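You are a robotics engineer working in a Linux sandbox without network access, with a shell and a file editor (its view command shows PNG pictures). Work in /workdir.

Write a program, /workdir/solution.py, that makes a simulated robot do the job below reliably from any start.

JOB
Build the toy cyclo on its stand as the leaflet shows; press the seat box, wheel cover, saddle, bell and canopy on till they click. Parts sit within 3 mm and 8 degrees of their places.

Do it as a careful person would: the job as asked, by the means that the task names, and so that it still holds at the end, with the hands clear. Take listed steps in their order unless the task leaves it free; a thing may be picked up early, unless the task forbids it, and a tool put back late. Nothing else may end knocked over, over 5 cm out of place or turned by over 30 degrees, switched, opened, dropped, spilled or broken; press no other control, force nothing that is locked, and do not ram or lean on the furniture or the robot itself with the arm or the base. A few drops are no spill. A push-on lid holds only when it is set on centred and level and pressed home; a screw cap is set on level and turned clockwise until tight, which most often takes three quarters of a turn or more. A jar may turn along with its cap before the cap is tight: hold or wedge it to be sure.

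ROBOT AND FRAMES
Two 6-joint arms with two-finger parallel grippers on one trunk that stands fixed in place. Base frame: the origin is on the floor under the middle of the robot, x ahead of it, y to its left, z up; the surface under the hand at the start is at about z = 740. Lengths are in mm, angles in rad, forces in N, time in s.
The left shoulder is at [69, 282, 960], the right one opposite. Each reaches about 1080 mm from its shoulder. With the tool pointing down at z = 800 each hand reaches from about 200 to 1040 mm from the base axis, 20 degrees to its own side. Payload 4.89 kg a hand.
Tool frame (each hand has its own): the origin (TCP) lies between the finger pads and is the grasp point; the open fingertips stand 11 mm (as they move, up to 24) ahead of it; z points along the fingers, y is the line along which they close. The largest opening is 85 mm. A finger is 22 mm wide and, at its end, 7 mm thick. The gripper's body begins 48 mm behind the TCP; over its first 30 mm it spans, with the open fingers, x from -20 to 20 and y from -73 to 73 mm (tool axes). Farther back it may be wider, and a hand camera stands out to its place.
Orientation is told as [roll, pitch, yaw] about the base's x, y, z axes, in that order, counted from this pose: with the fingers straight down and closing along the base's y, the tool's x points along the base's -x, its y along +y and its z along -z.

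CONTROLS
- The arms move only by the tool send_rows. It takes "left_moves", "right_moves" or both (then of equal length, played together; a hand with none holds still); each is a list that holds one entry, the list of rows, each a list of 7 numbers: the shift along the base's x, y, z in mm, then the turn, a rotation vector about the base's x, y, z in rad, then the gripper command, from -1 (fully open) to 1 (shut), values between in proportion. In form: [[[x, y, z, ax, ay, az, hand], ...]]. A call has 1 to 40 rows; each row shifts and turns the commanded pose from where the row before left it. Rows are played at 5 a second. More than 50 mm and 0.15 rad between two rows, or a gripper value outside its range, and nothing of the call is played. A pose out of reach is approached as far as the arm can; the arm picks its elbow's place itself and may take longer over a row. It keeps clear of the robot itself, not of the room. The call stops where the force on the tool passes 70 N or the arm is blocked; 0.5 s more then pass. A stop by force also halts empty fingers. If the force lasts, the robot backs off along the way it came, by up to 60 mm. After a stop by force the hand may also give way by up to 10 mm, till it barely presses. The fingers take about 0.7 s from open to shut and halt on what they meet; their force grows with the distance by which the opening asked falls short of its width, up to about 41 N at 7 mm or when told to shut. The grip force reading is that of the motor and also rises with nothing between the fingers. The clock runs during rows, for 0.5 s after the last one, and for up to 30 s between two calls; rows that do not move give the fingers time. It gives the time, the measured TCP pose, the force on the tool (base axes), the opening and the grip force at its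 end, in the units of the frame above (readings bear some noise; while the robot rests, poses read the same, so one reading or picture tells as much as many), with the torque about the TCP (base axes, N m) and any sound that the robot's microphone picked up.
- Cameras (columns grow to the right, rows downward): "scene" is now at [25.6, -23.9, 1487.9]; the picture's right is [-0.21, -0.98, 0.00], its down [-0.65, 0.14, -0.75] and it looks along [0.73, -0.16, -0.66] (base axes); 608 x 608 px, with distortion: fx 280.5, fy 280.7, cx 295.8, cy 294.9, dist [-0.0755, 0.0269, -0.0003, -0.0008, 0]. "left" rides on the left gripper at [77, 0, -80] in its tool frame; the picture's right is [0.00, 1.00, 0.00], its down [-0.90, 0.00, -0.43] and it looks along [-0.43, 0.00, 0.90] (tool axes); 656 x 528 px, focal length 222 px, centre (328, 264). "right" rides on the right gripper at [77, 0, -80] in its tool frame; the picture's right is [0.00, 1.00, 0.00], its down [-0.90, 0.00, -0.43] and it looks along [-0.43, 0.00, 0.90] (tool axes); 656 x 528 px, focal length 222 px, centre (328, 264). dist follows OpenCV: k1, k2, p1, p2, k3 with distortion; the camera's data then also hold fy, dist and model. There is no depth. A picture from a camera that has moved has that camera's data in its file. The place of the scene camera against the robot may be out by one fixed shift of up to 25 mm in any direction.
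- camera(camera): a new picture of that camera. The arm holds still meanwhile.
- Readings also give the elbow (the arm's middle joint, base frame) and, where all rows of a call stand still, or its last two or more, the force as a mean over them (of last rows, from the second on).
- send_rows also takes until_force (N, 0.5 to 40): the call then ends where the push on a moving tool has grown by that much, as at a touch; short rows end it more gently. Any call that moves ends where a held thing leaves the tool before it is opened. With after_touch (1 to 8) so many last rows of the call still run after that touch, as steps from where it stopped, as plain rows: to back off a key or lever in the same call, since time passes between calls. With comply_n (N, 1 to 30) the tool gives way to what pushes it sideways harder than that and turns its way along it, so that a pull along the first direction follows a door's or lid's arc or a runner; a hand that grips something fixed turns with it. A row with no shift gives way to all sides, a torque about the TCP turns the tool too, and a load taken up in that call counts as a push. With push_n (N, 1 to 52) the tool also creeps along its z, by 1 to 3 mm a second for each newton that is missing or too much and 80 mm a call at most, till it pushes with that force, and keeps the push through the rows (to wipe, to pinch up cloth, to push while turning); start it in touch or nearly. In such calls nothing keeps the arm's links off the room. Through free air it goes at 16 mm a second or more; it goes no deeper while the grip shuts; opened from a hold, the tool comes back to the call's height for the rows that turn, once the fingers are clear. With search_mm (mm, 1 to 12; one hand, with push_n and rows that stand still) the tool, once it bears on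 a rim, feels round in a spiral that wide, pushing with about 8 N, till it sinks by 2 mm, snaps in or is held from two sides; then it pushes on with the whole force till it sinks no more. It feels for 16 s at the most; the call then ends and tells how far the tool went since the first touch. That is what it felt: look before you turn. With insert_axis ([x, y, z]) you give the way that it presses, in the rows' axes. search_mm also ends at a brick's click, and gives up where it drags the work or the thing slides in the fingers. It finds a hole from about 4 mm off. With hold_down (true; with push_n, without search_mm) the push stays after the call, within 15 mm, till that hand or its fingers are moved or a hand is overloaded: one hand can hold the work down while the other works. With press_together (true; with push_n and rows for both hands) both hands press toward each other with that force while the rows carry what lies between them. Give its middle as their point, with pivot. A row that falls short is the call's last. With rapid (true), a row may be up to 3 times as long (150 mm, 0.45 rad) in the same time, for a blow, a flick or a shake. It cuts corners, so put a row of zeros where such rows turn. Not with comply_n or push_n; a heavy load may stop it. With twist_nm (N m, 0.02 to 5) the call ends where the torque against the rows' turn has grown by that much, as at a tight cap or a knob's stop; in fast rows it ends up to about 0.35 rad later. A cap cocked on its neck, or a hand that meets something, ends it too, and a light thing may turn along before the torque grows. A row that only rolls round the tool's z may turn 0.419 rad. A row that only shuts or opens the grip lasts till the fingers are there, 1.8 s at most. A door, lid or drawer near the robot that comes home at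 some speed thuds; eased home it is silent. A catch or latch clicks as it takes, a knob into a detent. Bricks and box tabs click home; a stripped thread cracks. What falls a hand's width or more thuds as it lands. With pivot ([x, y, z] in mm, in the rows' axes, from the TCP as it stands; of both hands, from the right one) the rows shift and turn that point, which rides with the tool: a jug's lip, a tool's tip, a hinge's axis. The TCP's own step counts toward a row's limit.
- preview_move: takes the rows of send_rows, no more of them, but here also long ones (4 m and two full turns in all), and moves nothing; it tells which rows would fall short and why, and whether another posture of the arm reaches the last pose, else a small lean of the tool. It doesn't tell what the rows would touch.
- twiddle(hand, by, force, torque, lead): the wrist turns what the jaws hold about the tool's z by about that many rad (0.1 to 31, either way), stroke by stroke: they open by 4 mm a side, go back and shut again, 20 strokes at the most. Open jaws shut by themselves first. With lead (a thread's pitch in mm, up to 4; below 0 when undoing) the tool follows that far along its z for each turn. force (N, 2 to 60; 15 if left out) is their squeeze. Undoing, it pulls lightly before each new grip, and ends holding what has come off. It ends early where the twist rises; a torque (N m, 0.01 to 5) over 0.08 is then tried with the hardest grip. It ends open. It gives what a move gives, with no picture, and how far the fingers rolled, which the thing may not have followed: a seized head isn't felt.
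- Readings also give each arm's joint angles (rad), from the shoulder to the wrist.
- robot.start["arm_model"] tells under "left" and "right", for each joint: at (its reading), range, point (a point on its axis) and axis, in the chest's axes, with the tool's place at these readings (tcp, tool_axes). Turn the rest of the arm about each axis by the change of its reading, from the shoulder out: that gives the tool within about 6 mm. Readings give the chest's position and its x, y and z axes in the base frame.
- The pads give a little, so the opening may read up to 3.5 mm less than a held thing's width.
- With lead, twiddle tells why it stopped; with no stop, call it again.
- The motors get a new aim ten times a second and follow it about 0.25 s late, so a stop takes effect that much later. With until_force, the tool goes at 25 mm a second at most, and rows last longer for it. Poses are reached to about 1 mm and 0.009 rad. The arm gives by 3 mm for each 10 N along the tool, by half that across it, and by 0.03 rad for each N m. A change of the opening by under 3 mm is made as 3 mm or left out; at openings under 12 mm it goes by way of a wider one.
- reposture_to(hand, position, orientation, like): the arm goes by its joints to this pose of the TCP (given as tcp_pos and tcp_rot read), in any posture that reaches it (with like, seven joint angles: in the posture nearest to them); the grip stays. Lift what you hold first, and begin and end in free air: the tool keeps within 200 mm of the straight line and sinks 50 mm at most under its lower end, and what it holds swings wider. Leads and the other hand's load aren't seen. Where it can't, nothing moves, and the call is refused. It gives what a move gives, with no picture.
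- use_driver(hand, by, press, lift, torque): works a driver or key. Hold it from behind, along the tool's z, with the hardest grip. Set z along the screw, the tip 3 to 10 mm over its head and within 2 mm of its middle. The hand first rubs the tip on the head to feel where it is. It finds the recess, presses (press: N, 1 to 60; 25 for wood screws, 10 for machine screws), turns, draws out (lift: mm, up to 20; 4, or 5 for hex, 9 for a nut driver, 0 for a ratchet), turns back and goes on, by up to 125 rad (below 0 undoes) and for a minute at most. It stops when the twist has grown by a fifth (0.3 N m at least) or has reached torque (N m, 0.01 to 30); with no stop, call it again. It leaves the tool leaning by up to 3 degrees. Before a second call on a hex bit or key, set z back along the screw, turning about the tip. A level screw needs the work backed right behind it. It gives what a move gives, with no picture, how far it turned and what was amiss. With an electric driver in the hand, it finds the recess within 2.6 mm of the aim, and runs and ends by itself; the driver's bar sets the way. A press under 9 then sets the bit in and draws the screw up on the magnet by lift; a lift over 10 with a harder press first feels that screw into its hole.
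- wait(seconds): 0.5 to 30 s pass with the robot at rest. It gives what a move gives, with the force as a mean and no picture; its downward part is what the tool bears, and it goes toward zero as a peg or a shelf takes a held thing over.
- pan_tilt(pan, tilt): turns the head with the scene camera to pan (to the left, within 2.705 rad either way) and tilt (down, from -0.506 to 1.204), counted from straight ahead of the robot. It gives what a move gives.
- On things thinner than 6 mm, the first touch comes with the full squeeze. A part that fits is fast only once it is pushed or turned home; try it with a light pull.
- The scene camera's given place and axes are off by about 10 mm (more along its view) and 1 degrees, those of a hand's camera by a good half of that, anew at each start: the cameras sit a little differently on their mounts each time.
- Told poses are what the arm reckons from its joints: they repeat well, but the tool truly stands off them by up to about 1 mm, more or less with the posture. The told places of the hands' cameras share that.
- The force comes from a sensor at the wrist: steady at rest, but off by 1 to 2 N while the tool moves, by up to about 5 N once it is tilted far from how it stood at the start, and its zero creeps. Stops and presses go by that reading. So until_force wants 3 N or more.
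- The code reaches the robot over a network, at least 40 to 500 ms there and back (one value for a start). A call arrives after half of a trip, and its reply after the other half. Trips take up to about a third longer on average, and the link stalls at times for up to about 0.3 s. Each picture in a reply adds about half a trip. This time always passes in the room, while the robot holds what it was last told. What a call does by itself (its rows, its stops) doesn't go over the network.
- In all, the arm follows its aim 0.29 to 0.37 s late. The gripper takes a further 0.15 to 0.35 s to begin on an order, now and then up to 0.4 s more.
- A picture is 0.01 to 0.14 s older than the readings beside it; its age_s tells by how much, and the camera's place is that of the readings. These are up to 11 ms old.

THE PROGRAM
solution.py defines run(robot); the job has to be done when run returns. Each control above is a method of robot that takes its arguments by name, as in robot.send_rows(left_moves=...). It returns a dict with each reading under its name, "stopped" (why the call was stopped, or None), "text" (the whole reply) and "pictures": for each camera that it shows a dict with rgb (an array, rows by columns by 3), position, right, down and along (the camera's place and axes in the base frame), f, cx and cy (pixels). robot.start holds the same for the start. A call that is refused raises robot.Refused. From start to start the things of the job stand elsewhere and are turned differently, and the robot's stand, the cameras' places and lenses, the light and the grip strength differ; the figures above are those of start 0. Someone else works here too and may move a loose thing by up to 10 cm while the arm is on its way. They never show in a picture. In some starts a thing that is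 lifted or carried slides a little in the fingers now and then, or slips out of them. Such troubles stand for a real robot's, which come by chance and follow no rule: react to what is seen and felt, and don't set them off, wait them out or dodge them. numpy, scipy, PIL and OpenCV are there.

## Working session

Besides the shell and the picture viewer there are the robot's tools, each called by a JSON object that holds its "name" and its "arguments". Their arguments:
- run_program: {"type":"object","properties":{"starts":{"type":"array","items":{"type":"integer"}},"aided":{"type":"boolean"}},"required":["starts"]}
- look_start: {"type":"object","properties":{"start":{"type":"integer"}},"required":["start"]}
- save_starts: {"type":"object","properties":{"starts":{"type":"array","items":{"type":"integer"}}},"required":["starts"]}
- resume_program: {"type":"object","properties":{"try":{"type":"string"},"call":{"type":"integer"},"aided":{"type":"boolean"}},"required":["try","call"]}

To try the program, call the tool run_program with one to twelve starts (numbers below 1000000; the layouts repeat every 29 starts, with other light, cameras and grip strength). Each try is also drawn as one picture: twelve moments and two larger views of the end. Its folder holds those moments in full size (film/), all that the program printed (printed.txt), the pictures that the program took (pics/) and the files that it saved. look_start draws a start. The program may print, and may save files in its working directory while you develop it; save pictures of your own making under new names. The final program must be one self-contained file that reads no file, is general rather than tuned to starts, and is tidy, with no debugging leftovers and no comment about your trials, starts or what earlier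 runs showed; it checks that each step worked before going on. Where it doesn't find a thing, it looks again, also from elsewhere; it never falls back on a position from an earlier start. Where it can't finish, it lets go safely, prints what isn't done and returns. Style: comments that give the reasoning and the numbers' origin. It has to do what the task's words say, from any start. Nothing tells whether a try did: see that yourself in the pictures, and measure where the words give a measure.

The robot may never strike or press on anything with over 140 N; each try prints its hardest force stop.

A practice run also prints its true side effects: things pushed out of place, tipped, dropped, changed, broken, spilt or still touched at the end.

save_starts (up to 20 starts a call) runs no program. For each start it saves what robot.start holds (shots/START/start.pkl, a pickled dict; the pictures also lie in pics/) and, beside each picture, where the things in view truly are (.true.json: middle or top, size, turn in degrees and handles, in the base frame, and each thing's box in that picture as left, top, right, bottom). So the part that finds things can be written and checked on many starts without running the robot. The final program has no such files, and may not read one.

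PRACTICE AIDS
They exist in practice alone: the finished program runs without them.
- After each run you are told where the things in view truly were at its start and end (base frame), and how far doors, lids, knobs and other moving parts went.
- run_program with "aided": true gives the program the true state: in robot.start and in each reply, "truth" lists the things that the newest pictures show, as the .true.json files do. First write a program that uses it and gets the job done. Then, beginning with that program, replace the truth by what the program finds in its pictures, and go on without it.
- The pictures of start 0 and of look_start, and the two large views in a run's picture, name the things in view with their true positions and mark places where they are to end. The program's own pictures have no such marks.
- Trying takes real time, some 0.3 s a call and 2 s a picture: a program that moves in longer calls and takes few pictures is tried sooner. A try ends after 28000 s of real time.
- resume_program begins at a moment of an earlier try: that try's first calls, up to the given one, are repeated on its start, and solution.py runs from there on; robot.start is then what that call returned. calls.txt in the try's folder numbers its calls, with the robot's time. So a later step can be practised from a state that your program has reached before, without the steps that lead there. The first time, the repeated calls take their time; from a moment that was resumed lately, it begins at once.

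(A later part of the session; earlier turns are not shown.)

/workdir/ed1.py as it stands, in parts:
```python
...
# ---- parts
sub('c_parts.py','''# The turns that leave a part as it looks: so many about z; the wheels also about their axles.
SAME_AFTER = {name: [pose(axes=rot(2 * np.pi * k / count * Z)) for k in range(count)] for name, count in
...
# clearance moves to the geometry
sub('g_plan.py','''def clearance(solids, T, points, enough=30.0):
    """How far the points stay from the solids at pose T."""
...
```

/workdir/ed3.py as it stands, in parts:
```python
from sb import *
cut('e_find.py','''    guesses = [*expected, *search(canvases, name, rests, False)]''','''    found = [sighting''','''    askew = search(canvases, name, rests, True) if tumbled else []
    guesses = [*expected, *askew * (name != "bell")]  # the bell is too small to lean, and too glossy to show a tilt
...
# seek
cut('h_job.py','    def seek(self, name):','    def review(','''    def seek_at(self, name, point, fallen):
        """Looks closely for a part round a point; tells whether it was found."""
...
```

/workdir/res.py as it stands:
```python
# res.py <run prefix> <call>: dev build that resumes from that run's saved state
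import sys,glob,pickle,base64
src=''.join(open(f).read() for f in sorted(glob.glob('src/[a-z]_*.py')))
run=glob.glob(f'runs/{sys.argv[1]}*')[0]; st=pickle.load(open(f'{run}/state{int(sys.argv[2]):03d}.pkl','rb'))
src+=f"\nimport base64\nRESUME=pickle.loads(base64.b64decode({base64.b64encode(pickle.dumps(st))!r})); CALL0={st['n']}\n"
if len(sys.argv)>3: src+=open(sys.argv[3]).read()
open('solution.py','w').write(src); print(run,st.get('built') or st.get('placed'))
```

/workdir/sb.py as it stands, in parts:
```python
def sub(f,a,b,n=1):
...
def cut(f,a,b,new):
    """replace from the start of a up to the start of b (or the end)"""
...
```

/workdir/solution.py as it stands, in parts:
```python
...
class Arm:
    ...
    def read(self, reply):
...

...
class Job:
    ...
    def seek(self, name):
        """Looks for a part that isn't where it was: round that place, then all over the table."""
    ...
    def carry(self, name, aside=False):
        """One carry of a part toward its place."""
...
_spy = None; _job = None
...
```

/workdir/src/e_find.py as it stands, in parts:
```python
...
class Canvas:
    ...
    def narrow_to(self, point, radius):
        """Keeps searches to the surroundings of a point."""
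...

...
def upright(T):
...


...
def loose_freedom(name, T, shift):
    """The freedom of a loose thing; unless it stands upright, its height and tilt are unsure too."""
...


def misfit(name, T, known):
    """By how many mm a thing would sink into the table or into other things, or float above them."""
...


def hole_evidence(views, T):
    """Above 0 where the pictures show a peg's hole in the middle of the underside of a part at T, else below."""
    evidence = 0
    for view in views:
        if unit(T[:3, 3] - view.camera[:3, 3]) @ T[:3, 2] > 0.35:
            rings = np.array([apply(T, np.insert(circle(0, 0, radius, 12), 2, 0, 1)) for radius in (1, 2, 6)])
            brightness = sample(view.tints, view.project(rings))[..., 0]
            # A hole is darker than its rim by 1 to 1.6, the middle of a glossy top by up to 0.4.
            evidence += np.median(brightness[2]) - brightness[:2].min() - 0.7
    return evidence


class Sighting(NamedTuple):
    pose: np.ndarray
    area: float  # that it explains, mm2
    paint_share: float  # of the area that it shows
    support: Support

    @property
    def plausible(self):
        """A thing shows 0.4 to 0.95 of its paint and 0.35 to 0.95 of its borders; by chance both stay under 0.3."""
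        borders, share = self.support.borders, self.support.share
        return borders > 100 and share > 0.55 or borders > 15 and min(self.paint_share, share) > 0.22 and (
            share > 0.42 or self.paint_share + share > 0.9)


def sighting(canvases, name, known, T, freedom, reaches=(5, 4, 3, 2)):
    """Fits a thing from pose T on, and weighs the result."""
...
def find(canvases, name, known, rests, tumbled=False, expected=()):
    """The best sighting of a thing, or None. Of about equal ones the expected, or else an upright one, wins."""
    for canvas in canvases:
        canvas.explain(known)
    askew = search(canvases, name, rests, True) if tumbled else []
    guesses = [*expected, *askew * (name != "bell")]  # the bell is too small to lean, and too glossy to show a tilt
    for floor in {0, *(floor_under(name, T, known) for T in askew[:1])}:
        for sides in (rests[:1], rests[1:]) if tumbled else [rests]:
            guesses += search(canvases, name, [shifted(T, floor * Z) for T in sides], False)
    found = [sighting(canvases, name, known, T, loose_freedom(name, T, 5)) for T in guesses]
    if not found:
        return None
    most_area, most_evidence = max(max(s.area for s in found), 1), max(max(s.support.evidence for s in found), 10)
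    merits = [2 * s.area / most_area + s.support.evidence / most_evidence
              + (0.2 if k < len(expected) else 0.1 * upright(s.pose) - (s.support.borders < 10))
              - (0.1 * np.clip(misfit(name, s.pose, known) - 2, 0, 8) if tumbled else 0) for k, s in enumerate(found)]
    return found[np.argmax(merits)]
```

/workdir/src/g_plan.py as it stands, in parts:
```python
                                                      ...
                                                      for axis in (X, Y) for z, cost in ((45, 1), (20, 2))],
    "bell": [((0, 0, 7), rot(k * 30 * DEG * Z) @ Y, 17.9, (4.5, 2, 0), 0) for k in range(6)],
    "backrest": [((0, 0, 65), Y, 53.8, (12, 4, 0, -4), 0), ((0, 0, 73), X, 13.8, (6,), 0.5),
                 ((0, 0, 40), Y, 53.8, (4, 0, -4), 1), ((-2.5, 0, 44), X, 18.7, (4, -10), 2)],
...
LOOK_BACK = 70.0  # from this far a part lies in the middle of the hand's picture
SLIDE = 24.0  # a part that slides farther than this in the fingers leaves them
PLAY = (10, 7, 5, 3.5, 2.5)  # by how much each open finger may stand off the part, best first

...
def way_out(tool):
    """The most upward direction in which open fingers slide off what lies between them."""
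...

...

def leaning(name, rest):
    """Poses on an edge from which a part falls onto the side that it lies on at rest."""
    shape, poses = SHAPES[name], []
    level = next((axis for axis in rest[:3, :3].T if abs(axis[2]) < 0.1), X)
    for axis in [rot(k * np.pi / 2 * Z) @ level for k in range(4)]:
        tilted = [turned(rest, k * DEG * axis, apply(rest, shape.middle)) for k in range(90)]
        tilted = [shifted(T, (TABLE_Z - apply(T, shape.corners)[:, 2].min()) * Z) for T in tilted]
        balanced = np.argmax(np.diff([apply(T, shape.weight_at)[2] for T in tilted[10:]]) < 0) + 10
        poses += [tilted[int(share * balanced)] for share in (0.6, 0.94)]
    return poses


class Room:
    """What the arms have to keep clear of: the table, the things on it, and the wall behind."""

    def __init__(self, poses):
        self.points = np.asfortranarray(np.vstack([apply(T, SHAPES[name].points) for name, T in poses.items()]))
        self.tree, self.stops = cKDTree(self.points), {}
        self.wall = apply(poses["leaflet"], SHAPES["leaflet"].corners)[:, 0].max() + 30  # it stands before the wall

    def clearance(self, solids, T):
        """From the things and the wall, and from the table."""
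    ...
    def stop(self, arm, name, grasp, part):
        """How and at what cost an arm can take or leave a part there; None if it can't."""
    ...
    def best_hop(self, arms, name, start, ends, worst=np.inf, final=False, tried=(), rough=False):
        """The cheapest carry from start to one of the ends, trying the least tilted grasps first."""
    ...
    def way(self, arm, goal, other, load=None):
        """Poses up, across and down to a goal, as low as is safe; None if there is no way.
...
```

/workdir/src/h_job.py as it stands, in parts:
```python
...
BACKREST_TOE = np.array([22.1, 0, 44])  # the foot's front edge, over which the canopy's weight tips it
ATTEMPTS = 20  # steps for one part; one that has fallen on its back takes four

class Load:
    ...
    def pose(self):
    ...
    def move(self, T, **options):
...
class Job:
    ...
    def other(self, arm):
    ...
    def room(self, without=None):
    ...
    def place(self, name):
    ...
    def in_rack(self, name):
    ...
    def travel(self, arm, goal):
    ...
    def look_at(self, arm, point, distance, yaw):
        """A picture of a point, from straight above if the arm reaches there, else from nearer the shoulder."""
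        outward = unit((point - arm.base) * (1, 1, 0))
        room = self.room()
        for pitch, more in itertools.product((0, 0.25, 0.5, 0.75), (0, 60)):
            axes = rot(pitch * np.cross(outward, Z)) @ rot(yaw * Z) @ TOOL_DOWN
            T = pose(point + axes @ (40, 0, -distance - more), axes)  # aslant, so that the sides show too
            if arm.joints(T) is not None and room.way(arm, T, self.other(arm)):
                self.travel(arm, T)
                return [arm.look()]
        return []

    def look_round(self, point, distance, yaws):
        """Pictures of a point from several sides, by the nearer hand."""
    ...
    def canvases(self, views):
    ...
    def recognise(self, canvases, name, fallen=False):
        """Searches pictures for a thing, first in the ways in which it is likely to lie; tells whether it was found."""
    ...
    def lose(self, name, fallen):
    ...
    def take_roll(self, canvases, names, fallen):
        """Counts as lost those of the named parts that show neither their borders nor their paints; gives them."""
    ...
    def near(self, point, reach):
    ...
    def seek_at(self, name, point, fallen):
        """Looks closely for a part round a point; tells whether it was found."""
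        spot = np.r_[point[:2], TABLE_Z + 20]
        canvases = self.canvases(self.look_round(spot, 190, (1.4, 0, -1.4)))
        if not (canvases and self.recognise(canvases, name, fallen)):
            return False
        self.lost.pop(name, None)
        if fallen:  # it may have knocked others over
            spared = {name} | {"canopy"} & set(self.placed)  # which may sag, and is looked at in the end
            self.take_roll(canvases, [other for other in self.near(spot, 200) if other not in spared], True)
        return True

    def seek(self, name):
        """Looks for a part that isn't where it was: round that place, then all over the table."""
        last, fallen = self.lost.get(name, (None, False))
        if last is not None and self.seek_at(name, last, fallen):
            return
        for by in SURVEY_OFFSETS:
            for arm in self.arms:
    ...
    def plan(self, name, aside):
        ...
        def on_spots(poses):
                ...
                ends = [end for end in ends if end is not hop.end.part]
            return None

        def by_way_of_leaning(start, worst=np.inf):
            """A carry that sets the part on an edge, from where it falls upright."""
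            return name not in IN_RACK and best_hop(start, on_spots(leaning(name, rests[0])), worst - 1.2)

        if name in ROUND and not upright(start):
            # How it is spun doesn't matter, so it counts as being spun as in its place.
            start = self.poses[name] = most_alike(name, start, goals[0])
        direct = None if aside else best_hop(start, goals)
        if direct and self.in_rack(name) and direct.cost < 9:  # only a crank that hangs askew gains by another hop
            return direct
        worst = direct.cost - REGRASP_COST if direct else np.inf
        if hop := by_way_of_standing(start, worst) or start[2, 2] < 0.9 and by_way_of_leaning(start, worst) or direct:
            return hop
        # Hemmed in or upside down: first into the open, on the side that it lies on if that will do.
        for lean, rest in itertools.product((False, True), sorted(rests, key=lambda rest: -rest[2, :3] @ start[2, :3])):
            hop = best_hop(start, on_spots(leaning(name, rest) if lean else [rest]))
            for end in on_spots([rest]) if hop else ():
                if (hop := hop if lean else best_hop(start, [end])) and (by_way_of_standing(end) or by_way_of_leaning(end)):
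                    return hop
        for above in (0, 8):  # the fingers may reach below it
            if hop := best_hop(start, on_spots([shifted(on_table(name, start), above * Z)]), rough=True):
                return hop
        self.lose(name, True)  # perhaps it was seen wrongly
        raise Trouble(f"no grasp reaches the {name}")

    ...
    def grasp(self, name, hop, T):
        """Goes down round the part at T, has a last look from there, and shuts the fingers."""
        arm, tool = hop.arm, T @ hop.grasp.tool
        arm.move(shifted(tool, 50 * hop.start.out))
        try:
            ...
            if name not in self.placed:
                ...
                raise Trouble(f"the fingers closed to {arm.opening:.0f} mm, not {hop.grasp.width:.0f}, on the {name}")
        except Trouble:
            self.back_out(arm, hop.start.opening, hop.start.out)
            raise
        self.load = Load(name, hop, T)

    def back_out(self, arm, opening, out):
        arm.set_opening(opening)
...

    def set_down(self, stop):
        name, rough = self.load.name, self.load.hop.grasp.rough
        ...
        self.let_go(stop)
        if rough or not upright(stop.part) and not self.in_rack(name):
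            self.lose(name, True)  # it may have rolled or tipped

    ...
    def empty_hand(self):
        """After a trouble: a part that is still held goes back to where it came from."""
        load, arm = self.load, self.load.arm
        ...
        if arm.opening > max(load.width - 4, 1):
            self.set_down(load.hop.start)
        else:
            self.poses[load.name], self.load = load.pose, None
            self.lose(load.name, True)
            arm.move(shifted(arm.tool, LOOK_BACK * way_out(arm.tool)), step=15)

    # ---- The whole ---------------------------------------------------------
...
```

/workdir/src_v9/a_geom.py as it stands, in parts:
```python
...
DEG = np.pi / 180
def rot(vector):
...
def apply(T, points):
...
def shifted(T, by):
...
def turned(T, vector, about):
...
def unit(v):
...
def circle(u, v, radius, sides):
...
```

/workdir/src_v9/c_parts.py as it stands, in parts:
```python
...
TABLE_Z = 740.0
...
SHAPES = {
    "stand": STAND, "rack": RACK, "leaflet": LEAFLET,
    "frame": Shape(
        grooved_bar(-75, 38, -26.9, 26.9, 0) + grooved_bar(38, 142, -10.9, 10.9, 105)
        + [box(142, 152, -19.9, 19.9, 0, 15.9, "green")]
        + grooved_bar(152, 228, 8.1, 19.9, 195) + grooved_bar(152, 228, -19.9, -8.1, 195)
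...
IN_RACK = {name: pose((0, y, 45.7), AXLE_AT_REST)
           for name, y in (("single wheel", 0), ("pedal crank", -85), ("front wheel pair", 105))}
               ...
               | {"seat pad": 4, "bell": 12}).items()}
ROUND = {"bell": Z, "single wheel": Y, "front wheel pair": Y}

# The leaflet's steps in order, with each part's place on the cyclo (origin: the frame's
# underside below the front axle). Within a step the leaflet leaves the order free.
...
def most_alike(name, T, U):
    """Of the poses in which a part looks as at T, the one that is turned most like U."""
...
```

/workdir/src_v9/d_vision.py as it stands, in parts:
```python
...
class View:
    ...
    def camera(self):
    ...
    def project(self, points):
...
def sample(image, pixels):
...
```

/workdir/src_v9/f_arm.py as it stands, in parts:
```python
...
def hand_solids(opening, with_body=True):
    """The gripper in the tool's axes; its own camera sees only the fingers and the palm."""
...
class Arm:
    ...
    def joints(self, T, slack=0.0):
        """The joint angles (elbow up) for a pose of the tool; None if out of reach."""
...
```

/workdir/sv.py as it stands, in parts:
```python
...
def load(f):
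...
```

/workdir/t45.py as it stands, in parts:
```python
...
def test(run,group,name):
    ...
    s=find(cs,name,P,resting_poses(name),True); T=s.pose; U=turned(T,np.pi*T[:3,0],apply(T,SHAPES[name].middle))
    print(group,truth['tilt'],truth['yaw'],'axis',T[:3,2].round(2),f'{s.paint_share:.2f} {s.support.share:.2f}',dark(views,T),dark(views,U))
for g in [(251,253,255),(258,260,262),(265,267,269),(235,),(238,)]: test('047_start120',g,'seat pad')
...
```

```bash
cd /workdir; python3 - <<'EOF'
from sb import *
cut('e_find.py', 'def hole_evidence', 'class Sighting', '''def ends_swapped(views, name, T):
    """Above 0 where the pictures show a hole in the top of a part at T, or none in its underside."""
    evidence = 0
    for view, (z, inward) in itertools.product(views, ((0, 1), (2 * SHAPES[name].middle[2], -1))):
        rings = np.array([apply(T, np.insert(circle(0, 0, radius, 12), 2, z, 1)) for radius in (1, 2, 6)])
        if inward * unit(rings[0, 0] - view.camera[:3, 3]) @ T[:3, 2] > 0.45:
            brightness = sample(view.tints, view.project(rings))[..., 0]
            # A hole is darker than its rim by 0.85 to 1.4, the middle of a glossy top by up to 0.45.
            evidence += inward * (0.6 - np.median(brightness[2]) + brightness[:2].min())
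    return evidence


''')
cut('e_find.py', '''    merits = [2 * s.area''', None, '''    merits = np.array([2 * s.area / most_area + s.support.evidence / most_evidence
                       + (0.2 if k < len(expected) else 0.1 * upright(s.pose) - (s.support.borders < 10))
                       for k, s in enumerate(found)])
    if tumbled:
        merits -= [0.1 * np.clip(misfit(name, s.pose, known) - 2, 0, 8) for s in found]
    if name in ALIKE_ENDS:
        merits -= [np.clip(ends_swapped([canvas.view for canvas in canvases], name, s.pose), 0, 0.6) for s in found]
    return found[merits.argmax()]
''')
sub('c_parts.py', '''"front wheel pair": Y}
''', '''"front wheel pair": Y}
ALIKE_ENDS = ("seat pad", "bell")  # only the peg's hole tells their underside from their top
''')
cut('g_plan.py', 'def leaning', 'class Room', '''def leaning(name, rest, share):
    """Poses on an edge, tilted by a share of the angle of balance, from which a part falls back to rest."""
    shape, poses = SHAPES[name], []
    level = next((axis for axis in rest[:3, :3].T if abs(axis[2]) < 0.1), X)
    for axis in [rot(k * np.pi / 2 * Z) @ level for k in range(4)]:
        tilted = [turned(rest, k * DEG * axis, apply(rest, shape.middle)) for k in range(90)]
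        tilted = [shifted(T, (TABLE_Z - apply(T, shape.corners)[:, 2].min()) * Z) for T in tilted]
        balanced = np.argmax(np.diff([apply(T, shape.weight_at)[2] for T in tilted[10:]]) < 0) + 10
        poses.append(tilted[int(share * balanced)])
    return poses


''')
sub('g_plan.py', '''PLAY = (10''', '''LEANS = (0.6, 0.94)  # of the angle of balance; the second is for what would else need a turn of over 120 degrees
PLAY = (10''')
sub('h_job.py', '''            return name not in IN_RACK and best_hop(start, on_spots(leaning(name, rests[0])), worst - 1.2)
''', '''            hops = (best_hop(start, on_spots(leaning(name, rests[0], share)), worst - 1.2) for share in LEANS)
            return name not in IN_RACK and next(filter(None, hops), None)
''')
sub('h_job.py', '''        for lean, rest in itertools.product((False, True), sorted(rests, key=lambda rest: -rest[2, :3] @ start[2, :3])):
            hop = best_hop(start, on_spots(leaning(name, rest) if lean else [rest]))
''', '''        for lean, rest in itertools.product((0, *LEANS), sorted(rests, key=lambda rest: -rest[2, :3] @ start[2, :3])):
            hop = best_hop(start, on_spots(leaning(name, rest, lean) if lean else [rest]))
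''')
sub('h_job.py', '''            if arm.joints(T) is not None and room.way(arm, T, self.other(arm)):
                self.travel(arm, T)''', '''            if (arm.joints(T) is not None and room.clearance(hand_solids(round(arm.opening)), T)[0] > 15
                    and room.way(arm, T, self.other(arm))):
                self.travel(arm, T)''')
sub('h_job.py', '''            self.take_roll(canvases, [other for other in self.near(spot, 200) if other not in spared], True)
        return True
''', '''            self.take_roll(canvases, [other for other in self.near(spot, 200) if other not in spared], True)
        if fallen and name in ALIKE_ENDS:  # how it lies shows only from near by
            middle = apply(self.poses[name], SHAPES[name].middle)
            if canvases := self.canvases(self.look_round(middle, 50, (-1.4, 0, 1.4))):
                for canvas in canvases:
                    canvas.narrow_to(middle, SHAPES[name].radius + 15)
                self.recognise(canvases, name, True)
        return True
''')
sub('h_job.py', '''        except Trouble:
            self.back_out(arm, hop.start.opening, hop.start.out)
            raise
''', '''        except Trouble:
            self.back_out(arm, hop.start.opening, hop.start.out)
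            if name not in self.placed:
                self.lose(name, True)
            raise
''')
sub('h_job.py', '''        """After a trouble: a part that is still held goes back to where it came from."""''', '''        """After a trouble: a part that is still held goes back to where it came from; it may have been seen wrongly."""''')
sub('h_job.py', '''            self.set_down(load.hop.start)
        else:
            self.poses[load.name], self.load = load.pose, None
            self.lose(load.name, True)
            arm.move(shifted(arm.tool, LOOK_BACK * way_out(arm.tool)), step=15)
''', '''            self.set_down(load.hop.start, unsure=True)
        else:
            self.poses[load.name], self.load = load.pose, None
            self.lose(load.name, True)
            arm.move(shifted(arm.tool, LOOK_BACK * way_out(arm.tool)), step=15)
''')
sub('h_job.py', "def set_down(self, stop):", "def set_down(self, stop, unsure=False):")
sub('h_job.py', "if rough or not upright(stop.part) and not self.in_rack(name):", "if unsure or rough or not upright(stop.part) and not self.in_rack(name):")
sub('h_job.py', "ATTEMPTS = 20  # steps for one part; one that has fallen on its back takes four", "ATTEMPTS = 30  # steps for one part; one that has fallen on its back takes up to six")
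EOF
sed -i 's/dark(views,T),dark(views,U))/[round(float(ends_swapped([v],name,T)),2) for v in views])/' t45.py; python3 t45.py; python3 t46.py | cut -c1-120
```

```text
(251, 253, 255) 180 134.0 axis [ 0. -0. -1.] 0.91 0.82 [-0.81, -0.55, -0.46]
(258, 260, 262) 180 134.0 axis [-0.01 -0.03 -1.  ] 0.94 0.82 [-0.55, -0.27, -0.32]
(265, 267, 269) 180 134.0 axis [-0.  0. -1.] 0.89 0.80 [-0.78, -0.59, -0.58]
(235,) 0 -130.0 axis [-0.  0.  1.] 0.97 0.72 [-0.59]
(238,) 0 -130.0 axis [ 0.01 -0.02 -1.  ] 0.92 0.61 [0.59]
(286, 288, 290) 0 -87.0 axis [-0.  0.  1.] 0.83 0.82 [-0.28, -0.47, -0.41]
(308, 310, 312) 0 138.0 axis [-0.  0.  1.] 0.81 0.80 [-0.28, -0.49, -0.4]
(359, 361, 363) 0 94.0 axis [ 0. -0.  1.] 0.73 0.80 [-0.33, -0.32, -0.28]
(366, 368, 370) 0 94.0 axis [-0.  0.  1.] 0.85 0.73 [-0.15, -0.48, -0.36]
(401, 412) 90 -96.0 axis [-0.99  0.12 -0.  ] 0.77 0.77 [0.0, 0.0]
(412, 489, 518) 90 -92.0 axis [-1.    0.03 -0.  ] 0.73 0.56 [0.0, 0.0, 0.0]
(401, 489, 518) 90 -92.0 axis [-1.    0.05 -0.  ] 0.77 0.56 [0.0, 0.0, 0.0]
(518,) 90 -92.0 axis [ 1.   -0.04 -0.  ] 0.89 0.91 [0.0]
(412,) 90 -96.0 axis [-1.   0.1 -0. ] 0.74 0.86 [0.0]
(489,) 90 -91.0 axis [ 1.   -0.04  0.  ] 0.89 0.83 [0.0]
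0 (918, -234) 0  FINAL 0 0 cost 1.5 tip [0.  0.  4.5] 1.7s
0 (700, -350) 0  FINAL 0 0 cost 1.5 tip [0.  0.  4.5] 1.5s
0 (480, -100) 0  FINAL 0 0 cost 1.5 tip [0.  0.  4.5] 3.0s
0 (399, -401) 0  FINAL 0 0 cost 1.5 tip [0.  0.  4.5] 1.5s
1 (918, -234) 0  [ 0.79  0.46 -0.41] 30 36 cost 4.2 tip [0. 0. 2.] 6.9s
1 (700, -350) 0  [ 0.79  0.46 -0.41] 30 36 cost 4.7 tip [-0. -0.  2.] 7.1s
1 (480, -100) 0  [ 0.79  0.46 -0.41] 30 36 cost 4.2 tip [0. 0. 2.] 8.3s
1 (399, -401) 0  [ 0.24  0.88 -0.41] 7 58 cost 5.4 tip [6.  0.  4.5] 7.1s
2 (918, -234) 0  [-0.51 -0.51  0.69] 0 51 cost 5.4 tip [-6.  0. -0.] 0.3s
2 (918, -234) 0.8  [0.   0.48 0.87] 17 58 cost 6.6 tip [ 6.  0. -0.] 0.2s
2 (918, -234) 1.6  [ 0.48 -0.    0.87] 23 44 cost 5.4 tip [-6.  0. -0.] 0.4s
2 (918, -234) 2.4  [ 0.   -0.48  0.87] 19 46 cost 4.8 tip [ 0.  0. -0.] 0.2s
2 (918, -234) 3.2  [-0.34 -0.34  0.87] 15 51 cost 5.7 tip [ 6.  0. -0.] 0.3s
2 (918, -234) 4  [ 0.48 -0.    0.87] 25 38 cost 4.5 tip [ 0.  0. -0.] 0.3s
2 (918, -234) 4.8  [0.   0.72 0.69] 25 51 cost 6.2 tip [-6.  0. -0.] 0.3s
2 (700, -350) 0  [-0.   -0.48  0.87] 23 44 cost 5.4 tip [-6. -0. -0.] 0.4s
2 (700, -350) 0.8  [ 0.48 -0.    0.87] 21 46 cost 4.9 tip [ 0.  0. -0.] 0.2s
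2 (700, -350) 1.6  [-0.   -0.48  0.87] 8 58 cost 6.3 tip [ 6.  0. -0.] 0.2s
2 (700, -350) 2.4  [0.   0.48 0.87] 19 46 cost 4.8 tip [-0. -0. -0.] 0.2s
2 (700, -350) 3.2  [-0.34 -0.34  0.87] 15 51 cost 5.7 tip [ 6.  0. -0.] 0.3s
2 (700, -350) 4  [ 0.34 -0.34  0.87] 25 38 cost 4.5 tip [ 0.  0. -0.] 0.3s
2 (700, -350) 4.8  [ 0.34 -0.34  0.87] 16 51 cost 5.7 tip [ 6. -0. -0.] 0.3s
2 (480, -100) 0  [-0.   -0.48  0.87] 23 44 cost 5.4 tip [-6. -0. -0.] 0.5s
2 (480, -100) 0.8  [ 0.48 -0.    0.87] 21 46 cost 4.9 tip [ 0.  0. -0.] 0.5s
2 (480, -100) 1.6  [ 0.48 -0.    0.87] 23 44 cost 5.4 tip [-6.  0. -0.] 0.5s
2 (480, -100) 2.4  [ 0.   -0.48  0.87] 19 46 cost 4.8 tip [ 0.  0. -0.] 0.5s
2 (480, -100) 3.2  [-0.34 -0.34  0.87] 15 51 cost 5.7 tip [ 6.  0. -0.] 0.4s
2 (480, -100) 4  [ 0.48 -0.    0.87] 25 38 cost 4.5 tip [ 0.  0. -0.] 0.5s
2 (480, -100) 4.8  [ 0.34 -0.34  0.87] 16 51 cost 5.7 tip [ 6. -0. -0.] 0.4s
2 (399, -401) 0  [-0.   -0.48  0.87] 23 44 cost 5.4 tip [-6. -0. -0.] 0.4s
2 (399, -401) 0.8  [ 0.48 -0.    0.87] 21 46 cost 4.9 tip [-0.  0. -0.] 0.3s
2 (399, -401) 1.6  [ 0.48 -0.    0.87] 23 44 cost 5.4 tip [-6.  0. -0.] 0.4s
2 (399, -401) 2.4  [0.34 0.34 0.87] 19 46 cost 4.8 tip [-0. -0. -0.] 0.2s
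2 (399, -401) 3.2  [0.34 0.34 0.87] 15 51 cost 5.7 tip [ 6.  0. -0.] 0.2s
2 (399, -401) 4  [ 0.48 -0.    0.87] 25 38 cost 4.5 tip [ 0.  0. -0.] 0.3s
2 (399, -401) 4.8  [ 0.34 -0.34  0.87] 16 51 cost 5.7 tip [ 6. -0. -0.] 0.3s
```

```bash
cd /workdir; python3 - <<'EOF'
from sb import *
cut('e_find.py', '''    merits = np.array([2 * s.area''', None, '''    merits = [2 * s.area / most_area + s.support.evidence / most_evidence
              + (0.2 if k < len(expected) else 0.1 * upright(s.pose) - (s.support.borders < 10))
              - (0.1 * np.clip(misfit(name, s.pose, known) - 2, 0, 8) if tumbled else 0) for k, s in enumerate(found)]
    best = found[np.argmax(merits)]
    if tumbled and name in ALIKE_ENDS and ends_swapped([canvas.view for canvas in canvases], name, best.pose) > 0:
        T = turned(best.pose, np.pi * best.pose[:3, 0], apply(best.pose, SHAPES[name].middle))
        return sighting(canvases, name, known, T, loose_freedom(name, T, 5))
    return best
''')
sub('g_plan.py', '''    "bell": [((0, 0, 7), rot(k * 30 * DEG * Z) @ Y, 17.9, (4.5, 2, 0), 0) for k in range(6)],
''', '''    "bell": [((0, 0, z), rot(k * 30 * DEG * Z) @ Y, 17.9, bites, cost)
             for k in range(6) for z, bites, cost in ((7, (4.5, 2), 0), (10, (3, 1), 0.5))],
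''')
EOF
python3 t45.py; python3 t46.py | cut -c1-120
```

```text
(251, 253, 255) 180 134.0 axis [ 0. -0. -1.] 0.90 0.82 [-0.8, -0.54, -0.45]
(258, 260, 262) 180 134.0 axis [-0.01 -0.03 -1.  ] 0.94 0.82 [-0.55, -0.27, -0.32]
(265, 267, 269) 180 134.0 axis [-0.  0. -1.] 0.89 0.80 [-0.78, -0.59, -0.58]
(235,) 0 -130.0 axis [-0.  0.  1.] 0.97 0.72 [-0.59]
(238,) 0 -130.0 axis [-0.01  0.02  1.  ] 0.94 0.62 [-0.59]
(286, 288, 290) 0 -87.0 axis [-0.  0.  1.] 0.83 0.82 [-0.28, -0.47, -0.41]
(308, 310, 312) 0 138.0 axis [-0.  0.  1.] 0.81 0.80 [-0.28, -0.49, -0.4]
(359, 361, 363) 0 94.0 axis [ 0. -0.  1.] 0.73 0.80 [-0.33, -0.32, -0.28]
(366, 368, 370) 0 94.0 axis [-0.  0.  1.] 0.85 0.73 [-0.15, -0.48, -0.36]
(401, 412) 90 -96.0 axis [-0.99  0.12 -0.  ] 0.77 0.77 [0.0, 0.0]
(412, 489, 518) 90 -92.0 axis [-1.    0.03 -0.  ] 0.73 0.56 [0.0, 0.0, 0.0]
(401, 489, 518) 90 -92.0 axis [-1.    0.05 -0.  ] 0.77 0.56 [0.0, 0.0, 0.0]
(518,) 90 -92.0 axis [ 1.   -0.04 -0.  ] 0.89 0.91 [0.0]
(412,) 90 -96.0 axis [-1.   0.1 -0. ] 0.74 0.86 [0.0]
(489,) 90 -91.0 axis [ 1.   -0.04  0.  ] 0.89 0.83 [0.0]
0 (918, -234) 0  FINAL 0 0 cost 1.5 tip [0.  0.  4.5] 2.5s
0 (700, -350) 0  FINAL 0 0 cost 1.5 tip [0.  0.  4.5] 2.1s
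0 (480, -100) 0  FINAL 0 0 cost 1.5 tip [0.  0.  4.5] 4.0s
0 (399, -401) 0  FINAL 0 0 cost 1.5 tip [0.  0.  4.5] 2.1s
1 (918, -234) 0  [ 0.46 -0.79 -0.41] 30 36 cost 4.2 tip [-0. -0.  2.] 8.3s
1 (700, -350) 0  [ 0.46 -0.79 -0.41] 30 36 cost 4.7 tip [-0. -0.  2.] 8.5s
1 (480, -100) 0  [ 0.46 -0.79 -0.41] 30 36 cost 4.2 tip [-0. -0.  2.] 9.5s
1 (399, -401) 0  [ 0.46 -0.79 -0.41] 7 58 cost 5.4 tip [6.  0.  4.5] 8.4s
2 (918, -234) 0  [ 0.51 -0.51  0.69] 0 51 cost 5.2 tip [-9.  0.  3.] 0.3s
2 (918, -234) 0.8  [0.   0.72 0.69] 16 51 cost 5.9 tip [-9.  0.  1.] 0.3s
2 (918, -234) 1.6  [ 0.34 -0.34  0.87] 30 37 cost 4.8 tip [ 2.6  0.  -0.5] 0.5s
2 (918, -234) 2.4  [0.   0.48 0.87] 32 31 cost 5.1 tip [ 3.4  0.  -0.5] 0.3s
2 (918, -234) 3.2  [ 0.   -0.48  0.87] 45 24 cost 5.7 tip [ 3.88  0.   -1.12] 0.4s
2 (918, -234) 4  [0.   0.48 0.87] 18 46 cost 4.9 tip [-2.9   0.    0.22] 0.2s
2 (918, -234) 4.8  [-0.   -0.72  0.69] 9 58 cost 6.2 tip [8.97 0.   3.39] 0.3s
2 (700, -350) 0  [-0.   -0.48  0.87] 30 37 cost 4.8 tip [ 2.6  0.  -0.5] 0.5s
2 (700, -350) 0.8  [-0.   -0.48  0.87] 16 53 cost 5.5 tip [2.97 0.   0.61] 0.2s
2 (700, -350) 1.6  [0.   0.48 0.87] 8 58 cost 6.3 tip [8.97 0.   2.61] 0.2s
2 (700, -350) 2.4  [0.   0.48 0.87] 15 53 cost 5.5 tip [ 2.97 -0.    0.61] 0.2s
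2 (700, -350) 3.2  [0.34 0.34 0.87] 45 24 cost 5.7 tip [ 3.88  0.   -1.12] 0.4s
2 (700, -350) 4  [0.   0.48 0.87] 18 46 cost 4.9 tip [-2.9   0.    0.22] 0.2s
2 (700, -350) 4.8  [ 0.34 -0.34  0.87] 45 24 cost 5.7 tip [ 3.88  0.   -1.12] 0.4s
2 (480, -100) 0  [0.   0.48 0.87] 30 37 cost 4.8 tip [-2.6 -0.  -0.5] 0.5s
2 (480, -100) 0.8  [-0.   -0.48  0.87] 16 53 cost 5.5 tip [2.97 0.   0.61] 0.3s
2 (480, -100) 1.6  [ 0.34 -0.34  0.87] 30 37 cost 4.8 tip [ 2.6  0.  -0.5] 0.7s
2 (480, -100) 2.4  [-0.34  0.34  0.87] 32 31 cost 5.1 tip [-3.4 -0.  -0.5] 0.5s
2 (480, -100) 3.2  [ 0.   -0.48  0.87] 45 24 cost 5.7 tip [ 3.88  0.   -1.12] 0.6s
2 (480, -100) 4  [0.   0.48 0.87] 18 46 cost 4.9 tip [-2.9   0.    0.22] 0.4s
2 (480, -100) 4.8  [ 0.34 -0.34  0.87] 45 24 cost 5.7 tip [ 3.88  0.   -1.12] 0.5s
2 (399, -401) 0  [-0.   -0.48  0.87] 30 37 cost 4.8 tip [ 2.6  0.  -0.5] 0.4s
2 (399, -401) 0.8  [-0.   -0.48  0.87] 16 53 cost 5.5 tip [2.97 0.   0.61] 0.2s
2 (399, -401) 1.6  [-0.48  0.    0.87] 30 37 cost 4.8 tip [ 2.6  0.  -0.5] 0.4s
2 (399, -401) 2.4  [0.   0.48 0.87] 15 53 cost 5.5 tip [ 2.97 -0.    0.61] 0.2s
2 (399, -401) 3.2  [ 0.   -0.48  0.87] 15 51 cost 5.8 tip [8.9  0.   0.22] 0.3s
2 (399, -401) 4  [0.   0.48 0.87] 18 46 cost 4.9 tip [-2.9   0.    0.22] 0.3s
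2 (399, -401) 4.8  [ 0.34 -0.34  0.87] 45 24 cost 5.7 tip [ 3.88  0.   -1.12] 0.4s
```

```bash
cd /workdir; python3 - <<'EOF'
from sb import *
sub('h_job.py', '''            # How it is spun doesn't matter, so it counts as being spun as in its place.
            start = self.poses[name] = most_alike(name, start, goals[0])
''', '''            # How it is spun doesn't matter: a wheel counts as spun as in its place, the bell so that a pinch is level.
            heading = pose(axes=rot(np.arctan2(start[1, 2], start[0, 2]) * Z))
            start = self.poses[name] = most_alike(name, start, heading if name == "bell" else goals[0])
''')
EOF
python3 t46.py | cut -c1-120 | sed -n 5,30p; ls runs/046_start121/state3[89]*; echo "UNTIL='bell'" > ex.py; python3 - <<'EOF'
import pickle,glob
for f in sorted(glob.glob('/workdir/runs/046_start121/state3[89]*')):
    s=pickle.load(open(f,'rb')); print(f,s['lost'])
EOF
```

```text
1 (918, -234) 0  [ 0.2   0.76 -0.62] 8 59 cost 5.7 tip [6.  0.  4.5] 13.8s
1 (700, -350) 0  [ 0.46 -0.79 -0.41] 30 36 cost 4.2 tip [-0. -0.  2.] 9.5s
1 (480, -100) 0  [ 0.46 -0.79 -0.41] 30 36 cost 4.2 tip [-0. -0.  2.] 11.4s
1 (399, -401) 0  [-0.24 -0.88 -0.41] 30 36 cost 4.2 tip [0. 0. 2.] 9.6s
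2 (918, -234) 0  [0.   0.48 0.87] 0 61 cost 6.2 tip [3. 0. 3.] 0.5s
2 (918, -234) 0.8  [0.   0.48 0.87] 7 54 cost 5.0 tip [2.97 0.   2.61] 0.3s
2 (918, -234) 1.6  [-0.   -0.48  0.87] 23 38 cost 4.0 tip [0. 0. 2.] 0.5s
2 (918, -234) 2.4  [-0.   -0.48  0.87] 23 38 cost 3.9 tip [0. 0. 2.] 0.4s
2 (918, -234) 3.2  [-0.   -0.48  0.87] 23 38 cost 3.9 tip [0. 0. 2.] 0.4s
2 (918, -234) 4  [-0.   -0.48  0.87] 23 38 cost 4.1 tip [0. 0. 2.] 0.6s
2 (918, -234) 4.8  [0.   0.48 0.87] 7 54 cost 5.0 tip [2.97 0.   2.61] 0.3s
2 (700, -350) 0  [-0.   -0.48  0.87] 23 38 cost 3.9 tip [0. 0. 2.] 0.4s
2 (700, -350) 0.8  [-0.   -0.48  0.87] 23 38 cost 4.3 tip [0. 0. 2.] 0.6s
2 (700, -350) 1.6  [-0.34 -0.34  0.87] 7 54 cost 5.1 tip [2.97 0.   2.61] 0.4s
2 (700, -350) 2.4  [-0.   -0.48  0.87] 23 38 cost 3.9 tip [0. 0. 2.] 0.2s
2 (700, -350) 3.2  [-0.   -0.48  0.87] 23 38 cost 3.9 tip [0. 0. 2.] 0.3s
2 (700, -350) 4  [-0.   -0.48  0.87] 23 38 cost 3.9 tip [0. 0. 2.] 0.4s
2 (700, -350) 4.8  [-0.   -0.48  0.87] 23 38 cost 3.9 tip [0. 0. 2.] 0.4s
2 (480, -100) 0  [0.34 0.34 0.87] 23 38 cost 3.9 tip [-0.  0.  2.] 0.6s
2 (480, -100) 0.8  [-0.   -0.48  0.87] 23 38 cost 3.9 tip [0. 0. 2.] 0.7s
2 (480, -100) 1.6  [-0.   -0.48  0.87] 23 38 cost 3.9 tip [0. 0. 2.] 0.5s
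2 (480, -100) 2.4  [-0.   -0.48  0.87] 23 38 cost 3.9 tip [0. 0. 2.] 0.6s
2 (480, -100) 3.2  [-0.   -0.48  0.87] 23 38 cost 3.9 tip [0. 0. 2.] 0.6s
2 (480, -100) 4  [-0.   -0.48  0.87] 23 38 cost 3.9 tip [0. 0. 2.] 0.7s
2 (480, -100) 4.8  [-0.   -0.48  0.87] 23 38 cost 3.9 tip [0. 0. 2.] 0.5s
2 (399, -401) 0  [-0.   -0.48  0.87] 23 38 cost 3.9 tip [0. 0. 2.] 0.4s
runs/046_start121/state380.pkl
runs/046_start121/state391.pkl
runs/046_start121/state398.pkl
/workdir/runs/046_start121/state380.pkl {}
/workdir/runs/046_start121/state391.pkl {'bell': (array([ 430.94458224, -358.30385927,  887.64671195]), True)}
/workdir/runs/046_start121/state398.pkl {}
```

```bash
cd /workdir; python3 res.py 046_start121 391 ex.py
```

```text
runs/046_start121 ['frame', 'front wheel pair', 'pedal crank', 'single wheel', 'seat box', 'wheel cover', 'footrest', 'saddle', 'seat pad', 'handlebar']
```

{"name": "resume_program", "arguments": {"try": "046_start121", "call": 391, "aided": true}}

```text
start 121: the program ran to its end; ended at 969 s after 68 calls; force stops 0; side effects: none; picture: runs/048_start121/film.png
truly, at the start (base frame, mm): cyclo frame middle [461.0, 168.0, 753.0], turned 28.0 degrees; front wheel pair middle [715.0, 374.0, 786.0], turned -90.0 degrees; pedal crank middle [525.0, 376.0, 786.0], turned -90.0 degrees; single wheel middle [610.0, 376.0, 786.0], turned -90.0 degrees; footrest middle [716.0, 259.0, 760.0], turned -76.0 degrees; handlebar middle [544.0, -392.0, 784.0], turned -98.0 degrees; seat pad middle [872.0, -225.0, 748.0], turned 60.0 degrees; backrest middle [659.0, -207.0, 784.0], turned -113.0 degrees; seat box middle [348.0, -371.0, 759.0], turned 76.0 degrees; wheel cover middle [744.0, -83.0, 761.0], turned -164.0 degrees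; saddle middle [790.0, -417.0, 753.0], turned -3.0 degrees; bell middle [433.0, -357.0, 748.0], turned -116.0 degrees; canopy middle [695.0, 25.0, 749.0], turned -101.0 degrees
truly, at the end (base frame, mm): cyclo frame middle [570.0, 5.0, 797.0], turned -90.0 degrees; front wheel pair middle [571.0, 82.0, 795.0], turned -90.0 degrees; pedal crank middle [571.0, -23.0, 795.0], turned -90.0 degrees; single wheel middle [570.0, -113.0, 795.0], turned -90.0 degrees; footrest middle [571.0, 143.0, 820.0], turned -90.0 degrees; handlebar middle [570.0, 20.0, 844.0], turned 90.0 degrees; seat pad middle [570.0, 88.0, 837.0], turned -90.0 degrees; backrest middle [659.0, -207.0, 784.0], turned -113.0 degrees; seat box middle [570.0, 80.0, 819.0], turned -90.0 degrees; wheel cover middle [570.0, -113.0, 821.0], turned -90.0 degrees; saddle middle [570.0, -21.0, 834.0], turned -90.0 degrees; bell middle [570.0, 20.0, 888.0], turned -150.0 degrees; canopy middle [695.0, 25.0, 749.0], turned -101.0 degrees; leaflet middle [941.0, 46.0, 873.0], turned -93.0 degrees
   [398] find bell (3 views, 3t, 3s) area 0.78 edges 0.67/147 [ 399.4 -400.1  740.1] [  0.   -0.  121.1] mid [ 399. -400.  748.] {'centre': [399.0, -401.0, 749.0], 'yaw': -95.0, 'tilt': 90}
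   [405] find bell (3 views, 3t, 3s) area 0.86 edges 0.80/156 [ 391.2 -399.6  748.9] [-90.   60.  -95.3] mid [ 399. -400.  749.] {'centre': [399.0, -401.0, 749.0], 'yaw': -95.0, 'tilt': 90}
[405] bell: right via [ 402.2 -152.8  744.3] [ 0. 29. 45.] w=17.9 open 38/38 tilt 23/38 cost 3.9 at [ 391. -400.] (0.5s)
   [427] find bell (3 views, 3t, 3s) area 0.77 edges 0.85/128 [ 399.5 -155.4  740. ] [  -0.    -0.  -143.5] mid [ 399. -155.  748.] {'centre': [399.0, -156.0, 748.0], 'yaw': -127.0, 'tilt': 0}
   [434] find bell (3 views, 3t, 3s) area 0.85 edges 0.86/183 [ 399.1 -155.3  740.2] [ 0.   0.  53.2] mid [ 399. -155.  748.] {'centre': [399.0, -156.0, 748.0], 'yaw': -127.0, 'tilt': 0}
[434] bell: right FINAL w=17.9 open 38/38 tilt 0/0 cost 1.6 at [ 399. -155.] (2.5s)
   [453] seat bell [ 0.74  0.41 -0.42] [-0.06  1.34  0.04] sup 0.41/50
   HEARD 458 snap 8
calls 459 sim 969s real 151s off: ['backrest [  88.6 -263.   -88.4] tilt 0', 'canopy [ 124.6  -62.5 -168.3] tilt 0']
```

```bash
cd /workdir; cat > ex.py <<'EOF'
_build = Job.build
def _b(j):
    review = Job.review; Job.review = lambda *a: None
    for k in range(2):
        T = j.poses['bell']; j.poses['bell'] = turned(T, np.pi * T[:3, 0], apply(T, SHAPES['bell'].middle))
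        if k: globals()['LEANS'] = (0.2, 0.4, 0.6)
        j.carry('bell', aside=True); j.seek('bell'); print('BELL', _spy.n, _spy.truth['bell'])
    Job.review = review; globals()['LEANS'] = (0.6, 0.94)
    j.lose('seat pad', True)
    _build(j)
Job.build = _b
UNTIL = 'bell'
EOF
python3 res.py 047_start120 370 ex.py; python3 - <<'EOF'
s=open('/workdir/solution.py').read()
s=s.replace("    review = Job.review; Job.review","    j.poses['bell'] = pose((507, -175, 740))\n    review = Job.review; Job.review")
open('/workdir/solution.py','w').write(s)
EOF
```

```text
runs/047_start120 ['frame', 'front wheel pair', 'pedal crank', 'single wheel', 'seat box', 'wheel cover', 'footrest', 'saddle']
```

{"name": "resume_program", "arguments": {"try": "047_start120", "call": 370, "aided": true}}

```text
start 120: the program ran to its end; ended at 1413 s after 242 calls; force stops 0; side effects: none; picture: runs/049_start120/film.png
truly, at the start (base frame, mm): cyclo frame middle [493.0, 109.0, 753.0], turned -149.0 degrees; front wheel pair middle [815.0, 324.0, 786.0], turned -90.0 degrees; pedal crank middle [625.0, 326.0, 786.0], turned -90.0 degrees; single wheel middle [710.0, 326.0, 786.0], turned -90.0 degrees; footrest middle [770.0, -107.0, 760.0], turned 155.0 degrees; handlebar middle [835.0, -316.0, 784.0], turned -88.0 degrees; seat pad middle [728.0, -295.0, 748.0], turned -130.0 degrees; backrest middle [619.0, -279.0, 784.0], turned 76.0 degrees; seat box middle [578.0, -420.0, 759.0], turned -125.0 degrees; wheel cover middle [540.0, -180.0, 761.0], turned 163.0 degrees; saddle middle [877.0, -151.0, 753.0], turned 31.0 degrees; bell middle [918.0, -234.0, 748.0], turned -41.0 degrees; canopy middle [785.0, 187.0, 749.0], turned -144.0 degrees
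truly, at the end (base frame, mm): cyclo frame middle [670.0, -45.0, 797.0], turned -90.0 degrees; front wheel pair middle [669.0, 32.0, 795.0], turned -90.0 degrees; pedal crank middle [671.0, -73.0, 795.0], turned -90.0 degrees; single wheel middle [670.0, -163.0, 795.0], turned -91.0 degrees; footrest middle [670.0, 93.0, 820.0], turned -90.0 degrees; handlebar middle [670.0, -30.0, 844.0], turned 90.0 degrees; seat pad middle [670.0, 37.0, 837.0], turned 90.0 degrees; backrest middle [619.0, -279.0, 784.0], turned 76.0 degrees; seat box middle [670.0, 30.0, 819.0], turned -90.0 degrees; wheel cover middle [670.0, -163.0, 821.0], turned 90.0 degrees; saddle middle [670.0, -71.0, 834.0], turned -90.0 degrees; bell middle [670.0, -30.0, 888.0], turned -98.0 degrees; canopy middle [785.0, 187.0, 749.0], turned -144.0 degrees; leaflet middle [1054.0, -97.0, 873.0], turned -89.0 degrees
seat pad (3 views, 3t, 3s) area 0.89 edges 0.82/336 [466.5 -60.7 757.2] [ 179.9    0.1 -135.8] mid [467. -61. 749.] {'centre': [467.0, -61.0, 748.0], 'yaw': 134.0, 'tilt': 180}
[442] seat pad: left via [488.4 -50.  764.8] [  0. -90.   0.] w=49.6 open 70/70 tilt 60/30 cost 7.0 at [467. -61.] (5.2s)
   [467] find seat pad (3 views, 3t, 3s) area 0.96 edges 0.91/181 [488.8 -50.  765.4] [179.9  88.9   0.3] mid [480. -50. 765.] {'centre': [480.0, -50.0, 765.0], 'yaw': 90.0, 'tilt': 90}
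   [474] find seat pad (3 views, 3t, 3s) area 0.95 edges 0.74/323 [488.2 -50.  765.6] [ 90.5  -0.5 -90.1] mid [480. -50. 766.] {'centre': [480.0, -50.0, 765.0], 'yaw': 90.0, 'tilt': 90}
[474] seat pad: right via [480. -50. 740.] [   0.    0. -135.] w=49.6 open 70/70 tilt 53/38 cost 6.3 at [488. -50.] (0.9s)
[490] seat pad: right FINAL w=49.6 open 70/64 tilt 0/0 cost 1.4 at [480. -50.] (0.4s)
[508] handlebar: right FINAL w=19.8 open 40/40 tilt 0/0 cost 2.1 at [ 835. -316.] (0.2s)
[527] bell: right via [506.9 -42.8 753.2] [-131.7   52.3  129.8] w=17.9 open 38/38 tilt 30/36 cost 4.2 at [ 530. -398.] (7.9s)
   [550] find bell (3 views, 3t, 3s) area 0.64 edges 0.76/85 [511.3 -37.5 749. ] [-90.   60.  161.5] mid [509. -45. 749.] {'centre': [509.0, -45.0, 749.0], 'yaw': -18.0, 'tilt': 90}
   [557] find bell (3 views, 3t, 3s) area 0.80 edges 0.72/156 [511.  -37.2 749.2] [-90.   60.  160.3] mid [508. -45. 749.] {'centre': [509.0, -45.0, 749.0], 'yaw': -18.0, 'tilt': 90}
[557] bell: right via [ 476.  -175.   744.3] [ 0. 29.  0.] w=17.9 open 38/38 tilt 30/31 cost 3.8 at [511. -37.] (0.7s)
   [560] find bell (1 views, 3t, 1s) area 0.77 edges 0.65/46 [510.6 -37.6 749.2] [   4.9   90.  -101.5] mid [508. -45. 749.] {'centre': [509.0, -45.0, 749.0], 'yaw': -18.0, 'tilt': 90}
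   [567] grip [-0.01 -0.1   0.36] [ 0.04 -0.17  0.01] shift [-0.41 -0.26  0.5 ] sup 0.30/-3 0.37/-1 0.38/-1 0.02/-19 0.55/5 0.55/4 of 30
   [578] find bell (3 views, 3t, 3s) area 0.76 edges 0.77/132 [ 473.7 -174.5  740.1] [  -0.    0. -112.] mid [ 474. -175.  748.] {'centre': [473.0, -175.0, 748.0], 'yaw': 105.0, 'tilt': 0}
   [585] find bell (3 views, 3t, 3s) area 0.86 edges 0.85/189 [ 473.2 -174.2  740.6] [ 0.   0.  83.1] mid [ 473. -174.  749.] {'centre': [473.0, -175.0, 748.0], 'yaw': 105.0, 'tilt': 0}
[585] bell: right FINAL w=17.9 open 38/38 tilt 0/0 cost 1.5 at [ 473. -174.] (3.8s)
   HEARD 611 snap 12
calls 612 sim 1413s real 516s off: ['backrest [ -51.5 -284.8  -89.1] tilt 0', 'canopy [ 114.4  149.6 -169. ] tilt 0']
```

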